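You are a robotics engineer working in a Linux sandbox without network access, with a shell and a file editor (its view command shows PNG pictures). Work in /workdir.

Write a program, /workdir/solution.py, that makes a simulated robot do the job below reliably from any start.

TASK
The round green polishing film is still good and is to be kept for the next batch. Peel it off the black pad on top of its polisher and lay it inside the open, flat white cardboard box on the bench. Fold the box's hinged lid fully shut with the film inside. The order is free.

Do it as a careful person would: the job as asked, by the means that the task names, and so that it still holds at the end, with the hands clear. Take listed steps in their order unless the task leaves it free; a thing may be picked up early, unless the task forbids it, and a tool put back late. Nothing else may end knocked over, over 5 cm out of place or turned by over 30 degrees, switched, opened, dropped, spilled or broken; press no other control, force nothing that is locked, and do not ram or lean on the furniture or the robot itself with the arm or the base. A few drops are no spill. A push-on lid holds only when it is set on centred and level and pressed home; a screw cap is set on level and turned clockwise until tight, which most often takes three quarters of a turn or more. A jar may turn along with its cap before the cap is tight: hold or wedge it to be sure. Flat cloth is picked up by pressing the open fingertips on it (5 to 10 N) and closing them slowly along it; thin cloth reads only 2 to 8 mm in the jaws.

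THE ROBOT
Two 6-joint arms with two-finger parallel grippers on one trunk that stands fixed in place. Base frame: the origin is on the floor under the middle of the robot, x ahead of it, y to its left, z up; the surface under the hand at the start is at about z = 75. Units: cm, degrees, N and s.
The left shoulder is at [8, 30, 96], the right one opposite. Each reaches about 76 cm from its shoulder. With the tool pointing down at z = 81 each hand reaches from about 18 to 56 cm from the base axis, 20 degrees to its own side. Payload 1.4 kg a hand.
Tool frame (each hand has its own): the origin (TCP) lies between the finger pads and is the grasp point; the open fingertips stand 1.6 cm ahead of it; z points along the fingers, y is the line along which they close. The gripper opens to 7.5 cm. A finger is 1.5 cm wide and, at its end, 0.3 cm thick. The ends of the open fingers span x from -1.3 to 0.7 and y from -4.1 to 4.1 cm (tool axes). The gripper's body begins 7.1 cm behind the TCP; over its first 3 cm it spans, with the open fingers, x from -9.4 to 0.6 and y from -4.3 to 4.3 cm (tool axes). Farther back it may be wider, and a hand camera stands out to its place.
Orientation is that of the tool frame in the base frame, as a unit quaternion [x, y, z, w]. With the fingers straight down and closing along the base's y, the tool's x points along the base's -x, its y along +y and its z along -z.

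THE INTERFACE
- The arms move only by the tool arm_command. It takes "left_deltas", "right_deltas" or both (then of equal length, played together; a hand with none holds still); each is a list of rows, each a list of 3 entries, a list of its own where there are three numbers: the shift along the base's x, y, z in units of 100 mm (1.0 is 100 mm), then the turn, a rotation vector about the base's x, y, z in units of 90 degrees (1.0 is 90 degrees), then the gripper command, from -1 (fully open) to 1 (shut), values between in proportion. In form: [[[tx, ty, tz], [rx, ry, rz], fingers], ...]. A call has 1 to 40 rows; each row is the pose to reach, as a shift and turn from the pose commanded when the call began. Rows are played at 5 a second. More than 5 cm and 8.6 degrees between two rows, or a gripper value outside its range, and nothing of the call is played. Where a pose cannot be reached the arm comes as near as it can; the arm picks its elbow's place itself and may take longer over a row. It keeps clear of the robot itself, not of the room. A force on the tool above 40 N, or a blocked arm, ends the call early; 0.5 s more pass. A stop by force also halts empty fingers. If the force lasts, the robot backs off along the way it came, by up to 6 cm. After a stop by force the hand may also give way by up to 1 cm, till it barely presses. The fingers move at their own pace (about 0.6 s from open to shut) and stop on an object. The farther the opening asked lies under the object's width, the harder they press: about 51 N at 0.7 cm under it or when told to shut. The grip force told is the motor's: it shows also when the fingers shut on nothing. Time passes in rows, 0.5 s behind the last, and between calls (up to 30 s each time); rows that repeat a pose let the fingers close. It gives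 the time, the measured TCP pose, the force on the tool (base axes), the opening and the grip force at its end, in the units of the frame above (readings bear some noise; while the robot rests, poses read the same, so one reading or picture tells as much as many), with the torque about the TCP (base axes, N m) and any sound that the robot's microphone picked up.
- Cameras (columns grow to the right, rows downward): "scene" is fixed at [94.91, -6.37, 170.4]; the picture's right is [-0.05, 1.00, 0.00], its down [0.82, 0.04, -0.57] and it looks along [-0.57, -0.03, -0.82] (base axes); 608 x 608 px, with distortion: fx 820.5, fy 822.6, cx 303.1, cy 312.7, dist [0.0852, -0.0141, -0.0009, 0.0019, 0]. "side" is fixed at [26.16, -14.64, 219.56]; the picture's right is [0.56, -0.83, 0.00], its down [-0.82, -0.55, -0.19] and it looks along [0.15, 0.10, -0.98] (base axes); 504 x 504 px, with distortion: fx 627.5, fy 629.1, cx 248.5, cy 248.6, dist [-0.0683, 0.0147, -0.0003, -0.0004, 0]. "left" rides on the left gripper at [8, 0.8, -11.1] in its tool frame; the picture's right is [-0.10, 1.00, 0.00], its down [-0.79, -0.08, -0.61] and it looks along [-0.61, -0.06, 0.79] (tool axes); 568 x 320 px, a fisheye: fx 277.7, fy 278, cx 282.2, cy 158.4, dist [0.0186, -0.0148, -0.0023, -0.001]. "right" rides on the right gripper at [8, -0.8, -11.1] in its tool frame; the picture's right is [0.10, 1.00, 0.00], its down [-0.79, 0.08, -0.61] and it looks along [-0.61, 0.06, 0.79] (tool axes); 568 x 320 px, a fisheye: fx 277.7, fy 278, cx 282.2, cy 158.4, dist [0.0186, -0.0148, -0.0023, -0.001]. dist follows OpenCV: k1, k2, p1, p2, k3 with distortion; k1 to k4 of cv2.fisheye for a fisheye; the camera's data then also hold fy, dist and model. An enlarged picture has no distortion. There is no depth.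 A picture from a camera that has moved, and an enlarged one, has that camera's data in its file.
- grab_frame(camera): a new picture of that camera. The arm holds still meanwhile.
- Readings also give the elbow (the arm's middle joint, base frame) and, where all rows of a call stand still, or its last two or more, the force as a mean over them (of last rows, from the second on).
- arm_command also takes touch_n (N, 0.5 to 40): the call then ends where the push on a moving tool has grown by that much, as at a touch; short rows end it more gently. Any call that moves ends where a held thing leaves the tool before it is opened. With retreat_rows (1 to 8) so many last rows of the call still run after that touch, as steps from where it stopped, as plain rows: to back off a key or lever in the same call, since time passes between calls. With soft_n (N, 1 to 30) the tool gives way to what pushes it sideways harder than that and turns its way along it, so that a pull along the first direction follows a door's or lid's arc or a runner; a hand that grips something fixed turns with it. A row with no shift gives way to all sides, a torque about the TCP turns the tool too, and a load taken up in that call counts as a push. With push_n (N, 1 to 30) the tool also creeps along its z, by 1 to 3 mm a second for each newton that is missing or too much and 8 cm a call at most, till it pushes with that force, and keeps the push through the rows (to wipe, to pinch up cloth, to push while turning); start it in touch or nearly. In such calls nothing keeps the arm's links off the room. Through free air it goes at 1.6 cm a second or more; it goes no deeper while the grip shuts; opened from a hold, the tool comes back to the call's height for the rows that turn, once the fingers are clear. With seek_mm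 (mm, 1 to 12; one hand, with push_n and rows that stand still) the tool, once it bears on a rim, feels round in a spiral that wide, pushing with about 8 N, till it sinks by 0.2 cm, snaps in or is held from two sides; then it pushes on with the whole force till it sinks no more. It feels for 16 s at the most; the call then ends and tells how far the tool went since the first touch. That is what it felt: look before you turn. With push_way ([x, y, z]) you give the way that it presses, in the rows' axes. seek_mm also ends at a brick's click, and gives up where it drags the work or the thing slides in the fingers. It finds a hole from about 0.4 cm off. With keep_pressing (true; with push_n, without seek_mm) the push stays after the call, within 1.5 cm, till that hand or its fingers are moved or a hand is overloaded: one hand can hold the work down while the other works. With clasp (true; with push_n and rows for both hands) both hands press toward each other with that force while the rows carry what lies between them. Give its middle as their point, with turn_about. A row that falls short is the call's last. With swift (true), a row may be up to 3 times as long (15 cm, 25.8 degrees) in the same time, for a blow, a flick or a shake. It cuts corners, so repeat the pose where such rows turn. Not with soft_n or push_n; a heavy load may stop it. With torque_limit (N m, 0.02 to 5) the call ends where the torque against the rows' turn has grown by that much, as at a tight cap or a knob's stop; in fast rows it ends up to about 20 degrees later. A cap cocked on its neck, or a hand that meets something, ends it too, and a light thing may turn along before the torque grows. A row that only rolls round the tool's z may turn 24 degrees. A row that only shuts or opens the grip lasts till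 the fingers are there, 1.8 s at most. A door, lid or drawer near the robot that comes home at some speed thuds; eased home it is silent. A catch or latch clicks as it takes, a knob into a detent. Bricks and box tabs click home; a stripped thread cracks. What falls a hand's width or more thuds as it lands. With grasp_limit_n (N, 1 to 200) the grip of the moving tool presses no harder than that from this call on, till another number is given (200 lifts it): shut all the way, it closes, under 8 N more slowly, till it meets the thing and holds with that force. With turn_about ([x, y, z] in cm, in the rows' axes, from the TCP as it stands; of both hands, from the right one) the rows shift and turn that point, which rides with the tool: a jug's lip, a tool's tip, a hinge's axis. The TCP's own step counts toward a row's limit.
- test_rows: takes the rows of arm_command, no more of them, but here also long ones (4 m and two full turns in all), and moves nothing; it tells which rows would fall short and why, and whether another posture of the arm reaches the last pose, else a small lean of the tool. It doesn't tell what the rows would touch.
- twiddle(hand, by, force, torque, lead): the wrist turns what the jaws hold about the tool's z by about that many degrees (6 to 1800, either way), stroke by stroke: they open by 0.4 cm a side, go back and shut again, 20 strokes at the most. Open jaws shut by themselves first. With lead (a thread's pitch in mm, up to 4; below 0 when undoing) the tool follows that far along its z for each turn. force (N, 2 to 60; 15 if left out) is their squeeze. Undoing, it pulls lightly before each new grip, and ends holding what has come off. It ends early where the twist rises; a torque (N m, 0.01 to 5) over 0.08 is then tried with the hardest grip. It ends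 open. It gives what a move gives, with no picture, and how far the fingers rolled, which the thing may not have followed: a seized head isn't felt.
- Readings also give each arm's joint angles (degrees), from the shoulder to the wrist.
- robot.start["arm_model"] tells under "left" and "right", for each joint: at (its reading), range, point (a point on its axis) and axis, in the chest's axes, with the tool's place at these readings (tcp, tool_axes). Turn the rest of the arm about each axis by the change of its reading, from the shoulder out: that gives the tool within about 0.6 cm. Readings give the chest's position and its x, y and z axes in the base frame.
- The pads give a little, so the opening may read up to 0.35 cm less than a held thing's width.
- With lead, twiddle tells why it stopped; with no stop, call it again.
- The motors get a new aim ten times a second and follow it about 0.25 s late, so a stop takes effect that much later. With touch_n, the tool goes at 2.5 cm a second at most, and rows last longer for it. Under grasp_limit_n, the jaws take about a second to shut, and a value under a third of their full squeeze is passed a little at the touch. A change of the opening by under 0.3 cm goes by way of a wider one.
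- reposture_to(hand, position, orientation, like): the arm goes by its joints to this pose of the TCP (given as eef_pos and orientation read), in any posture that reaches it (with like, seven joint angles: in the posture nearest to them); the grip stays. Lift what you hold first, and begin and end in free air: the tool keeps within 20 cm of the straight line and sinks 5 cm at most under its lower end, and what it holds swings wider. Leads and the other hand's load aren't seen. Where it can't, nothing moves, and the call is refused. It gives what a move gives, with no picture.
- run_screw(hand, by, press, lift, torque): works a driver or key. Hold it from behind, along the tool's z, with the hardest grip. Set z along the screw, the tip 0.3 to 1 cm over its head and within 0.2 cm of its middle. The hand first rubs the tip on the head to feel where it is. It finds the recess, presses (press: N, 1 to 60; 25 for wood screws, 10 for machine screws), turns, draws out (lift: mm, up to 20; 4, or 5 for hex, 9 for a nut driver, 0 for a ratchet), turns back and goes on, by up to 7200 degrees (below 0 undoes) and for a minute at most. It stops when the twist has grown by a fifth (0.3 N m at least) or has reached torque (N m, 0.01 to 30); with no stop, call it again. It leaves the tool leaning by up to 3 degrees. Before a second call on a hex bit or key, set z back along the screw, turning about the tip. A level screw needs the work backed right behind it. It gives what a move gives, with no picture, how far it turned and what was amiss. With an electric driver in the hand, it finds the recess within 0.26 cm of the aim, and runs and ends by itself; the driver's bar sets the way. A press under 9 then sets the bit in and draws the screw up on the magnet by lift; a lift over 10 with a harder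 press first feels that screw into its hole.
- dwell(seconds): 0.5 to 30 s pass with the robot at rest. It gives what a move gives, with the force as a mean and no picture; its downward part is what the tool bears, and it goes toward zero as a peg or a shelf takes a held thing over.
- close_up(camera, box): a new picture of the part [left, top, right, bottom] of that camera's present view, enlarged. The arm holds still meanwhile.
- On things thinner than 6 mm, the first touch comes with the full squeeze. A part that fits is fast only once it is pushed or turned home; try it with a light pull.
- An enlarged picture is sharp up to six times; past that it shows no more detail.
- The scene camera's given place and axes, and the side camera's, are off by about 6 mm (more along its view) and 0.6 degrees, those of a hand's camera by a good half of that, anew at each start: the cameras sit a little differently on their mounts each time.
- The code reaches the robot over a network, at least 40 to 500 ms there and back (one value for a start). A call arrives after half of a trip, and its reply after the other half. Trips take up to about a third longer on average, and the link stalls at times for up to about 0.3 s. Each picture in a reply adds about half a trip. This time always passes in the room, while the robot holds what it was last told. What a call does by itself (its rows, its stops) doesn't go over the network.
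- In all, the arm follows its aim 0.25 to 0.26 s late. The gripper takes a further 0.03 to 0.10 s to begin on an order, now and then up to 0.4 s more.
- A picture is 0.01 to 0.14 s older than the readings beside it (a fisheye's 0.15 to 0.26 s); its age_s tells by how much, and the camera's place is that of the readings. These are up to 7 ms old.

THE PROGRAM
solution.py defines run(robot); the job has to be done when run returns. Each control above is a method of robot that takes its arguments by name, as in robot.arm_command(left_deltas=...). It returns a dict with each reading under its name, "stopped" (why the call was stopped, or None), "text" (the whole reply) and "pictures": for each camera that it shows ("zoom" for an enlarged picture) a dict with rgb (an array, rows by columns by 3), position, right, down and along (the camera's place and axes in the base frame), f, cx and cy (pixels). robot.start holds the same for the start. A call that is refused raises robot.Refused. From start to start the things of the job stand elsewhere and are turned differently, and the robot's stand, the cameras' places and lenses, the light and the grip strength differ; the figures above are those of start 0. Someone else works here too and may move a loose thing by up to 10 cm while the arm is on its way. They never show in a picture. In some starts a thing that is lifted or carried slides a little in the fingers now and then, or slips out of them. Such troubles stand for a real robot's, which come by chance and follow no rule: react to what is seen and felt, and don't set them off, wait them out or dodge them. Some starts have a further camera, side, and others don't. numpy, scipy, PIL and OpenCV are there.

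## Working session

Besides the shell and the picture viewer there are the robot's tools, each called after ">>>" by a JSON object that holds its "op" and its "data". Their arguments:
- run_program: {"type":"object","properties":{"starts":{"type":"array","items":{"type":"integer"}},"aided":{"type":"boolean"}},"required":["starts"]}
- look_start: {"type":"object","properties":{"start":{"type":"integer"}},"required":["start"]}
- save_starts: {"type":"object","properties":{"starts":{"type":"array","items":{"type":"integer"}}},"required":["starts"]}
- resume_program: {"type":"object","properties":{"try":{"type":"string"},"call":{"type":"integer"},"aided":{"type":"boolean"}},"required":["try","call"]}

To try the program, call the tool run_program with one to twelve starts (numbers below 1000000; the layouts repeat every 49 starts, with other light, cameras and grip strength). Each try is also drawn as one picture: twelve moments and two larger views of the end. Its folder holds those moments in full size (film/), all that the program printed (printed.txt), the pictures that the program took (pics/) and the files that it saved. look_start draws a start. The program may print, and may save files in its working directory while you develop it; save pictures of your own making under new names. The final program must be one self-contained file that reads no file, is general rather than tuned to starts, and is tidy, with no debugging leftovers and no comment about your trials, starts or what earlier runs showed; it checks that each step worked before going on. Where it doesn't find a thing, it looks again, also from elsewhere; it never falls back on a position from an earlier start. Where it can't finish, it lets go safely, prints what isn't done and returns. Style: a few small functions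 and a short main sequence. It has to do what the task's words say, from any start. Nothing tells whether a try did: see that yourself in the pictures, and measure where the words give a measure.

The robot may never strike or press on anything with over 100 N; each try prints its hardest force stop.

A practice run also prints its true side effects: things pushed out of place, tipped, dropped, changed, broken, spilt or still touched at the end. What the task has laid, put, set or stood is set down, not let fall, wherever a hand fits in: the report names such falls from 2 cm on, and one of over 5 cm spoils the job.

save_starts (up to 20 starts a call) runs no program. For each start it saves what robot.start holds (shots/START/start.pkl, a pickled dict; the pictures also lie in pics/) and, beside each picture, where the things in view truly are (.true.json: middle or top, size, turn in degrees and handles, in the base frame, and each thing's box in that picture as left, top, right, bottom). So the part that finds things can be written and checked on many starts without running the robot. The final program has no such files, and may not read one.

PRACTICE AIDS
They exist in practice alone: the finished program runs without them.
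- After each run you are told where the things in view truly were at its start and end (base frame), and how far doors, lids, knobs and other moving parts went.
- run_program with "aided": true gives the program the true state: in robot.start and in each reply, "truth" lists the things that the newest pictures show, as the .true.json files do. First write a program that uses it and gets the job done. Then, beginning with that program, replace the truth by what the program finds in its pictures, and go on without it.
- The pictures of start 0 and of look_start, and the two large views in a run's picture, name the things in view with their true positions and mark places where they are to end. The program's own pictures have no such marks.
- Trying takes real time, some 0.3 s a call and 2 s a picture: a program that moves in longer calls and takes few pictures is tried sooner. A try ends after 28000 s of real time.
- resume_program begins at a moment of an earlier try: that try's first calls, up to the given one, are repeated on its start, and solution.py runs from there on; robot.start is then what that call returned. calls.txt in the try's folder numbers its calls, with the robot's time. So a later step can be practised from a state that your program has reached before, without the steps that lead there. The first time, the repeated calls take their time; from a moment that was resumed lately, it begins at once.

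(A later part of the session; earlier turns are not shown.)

View /workdir/runs/089_start7043/film.png

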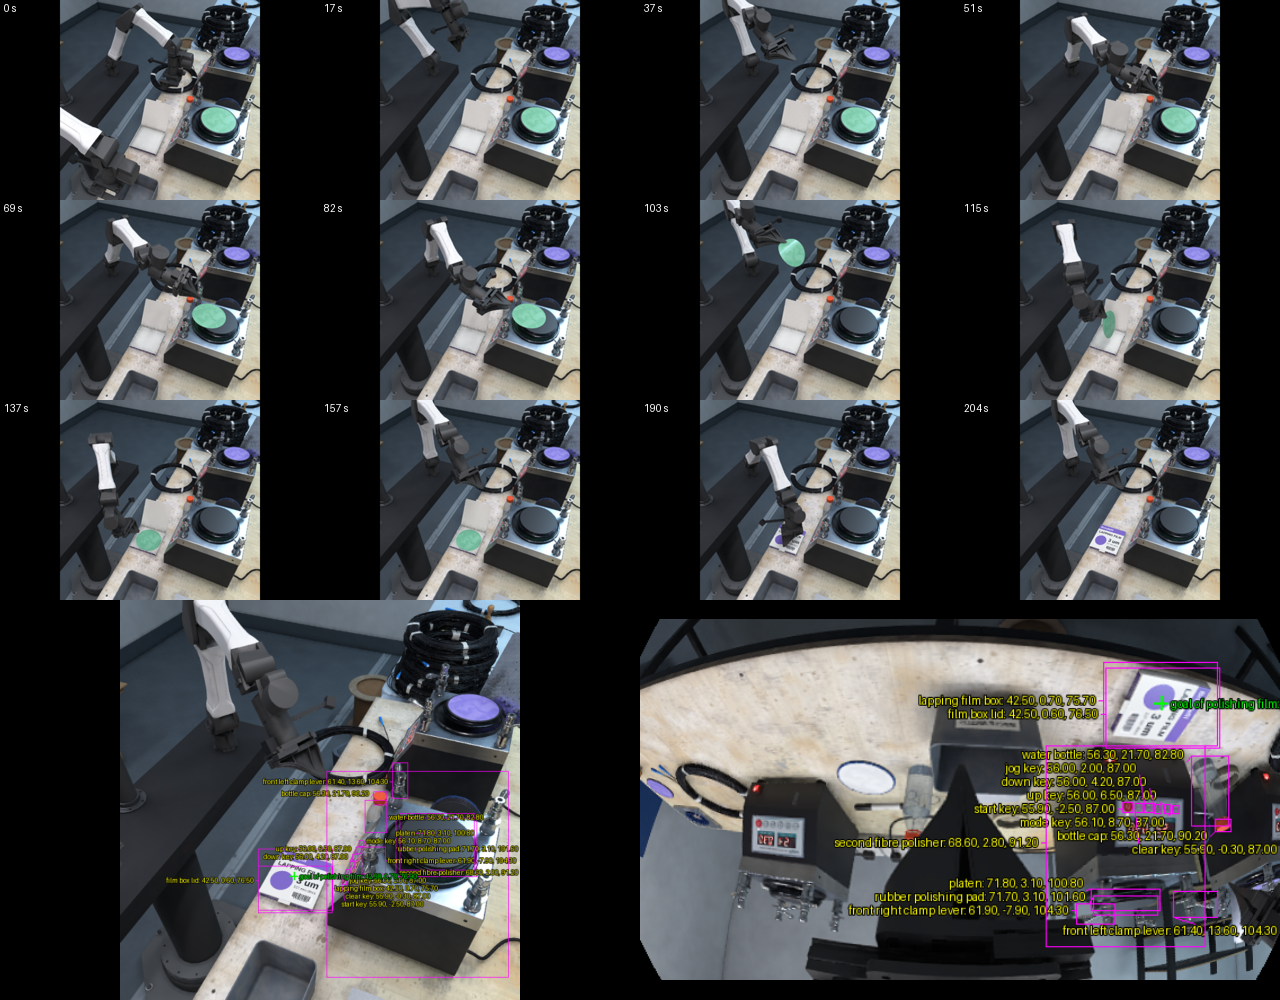

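View /workdir/runs/089_start7053/film.png

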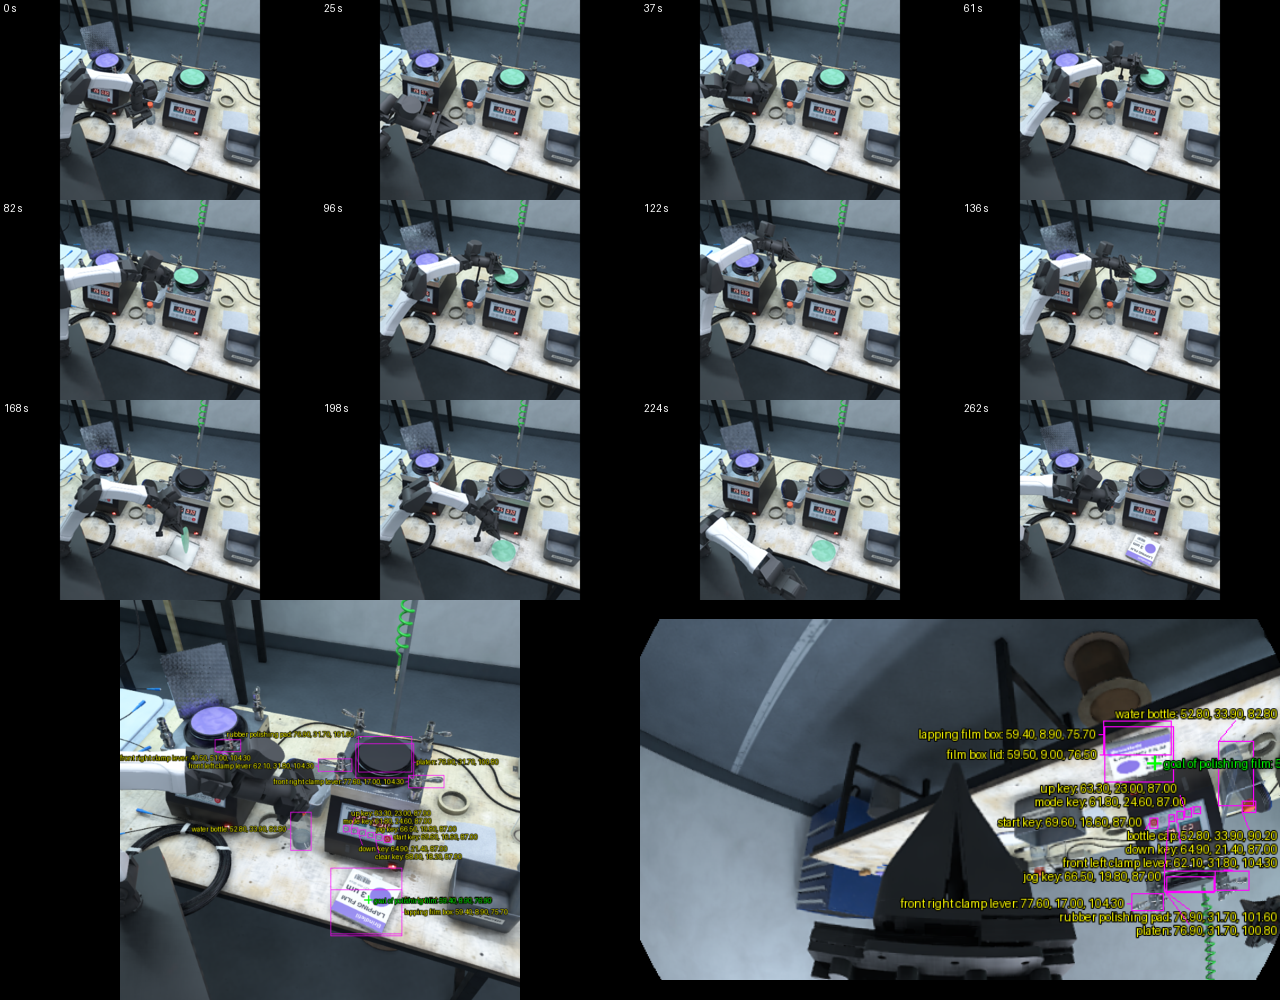

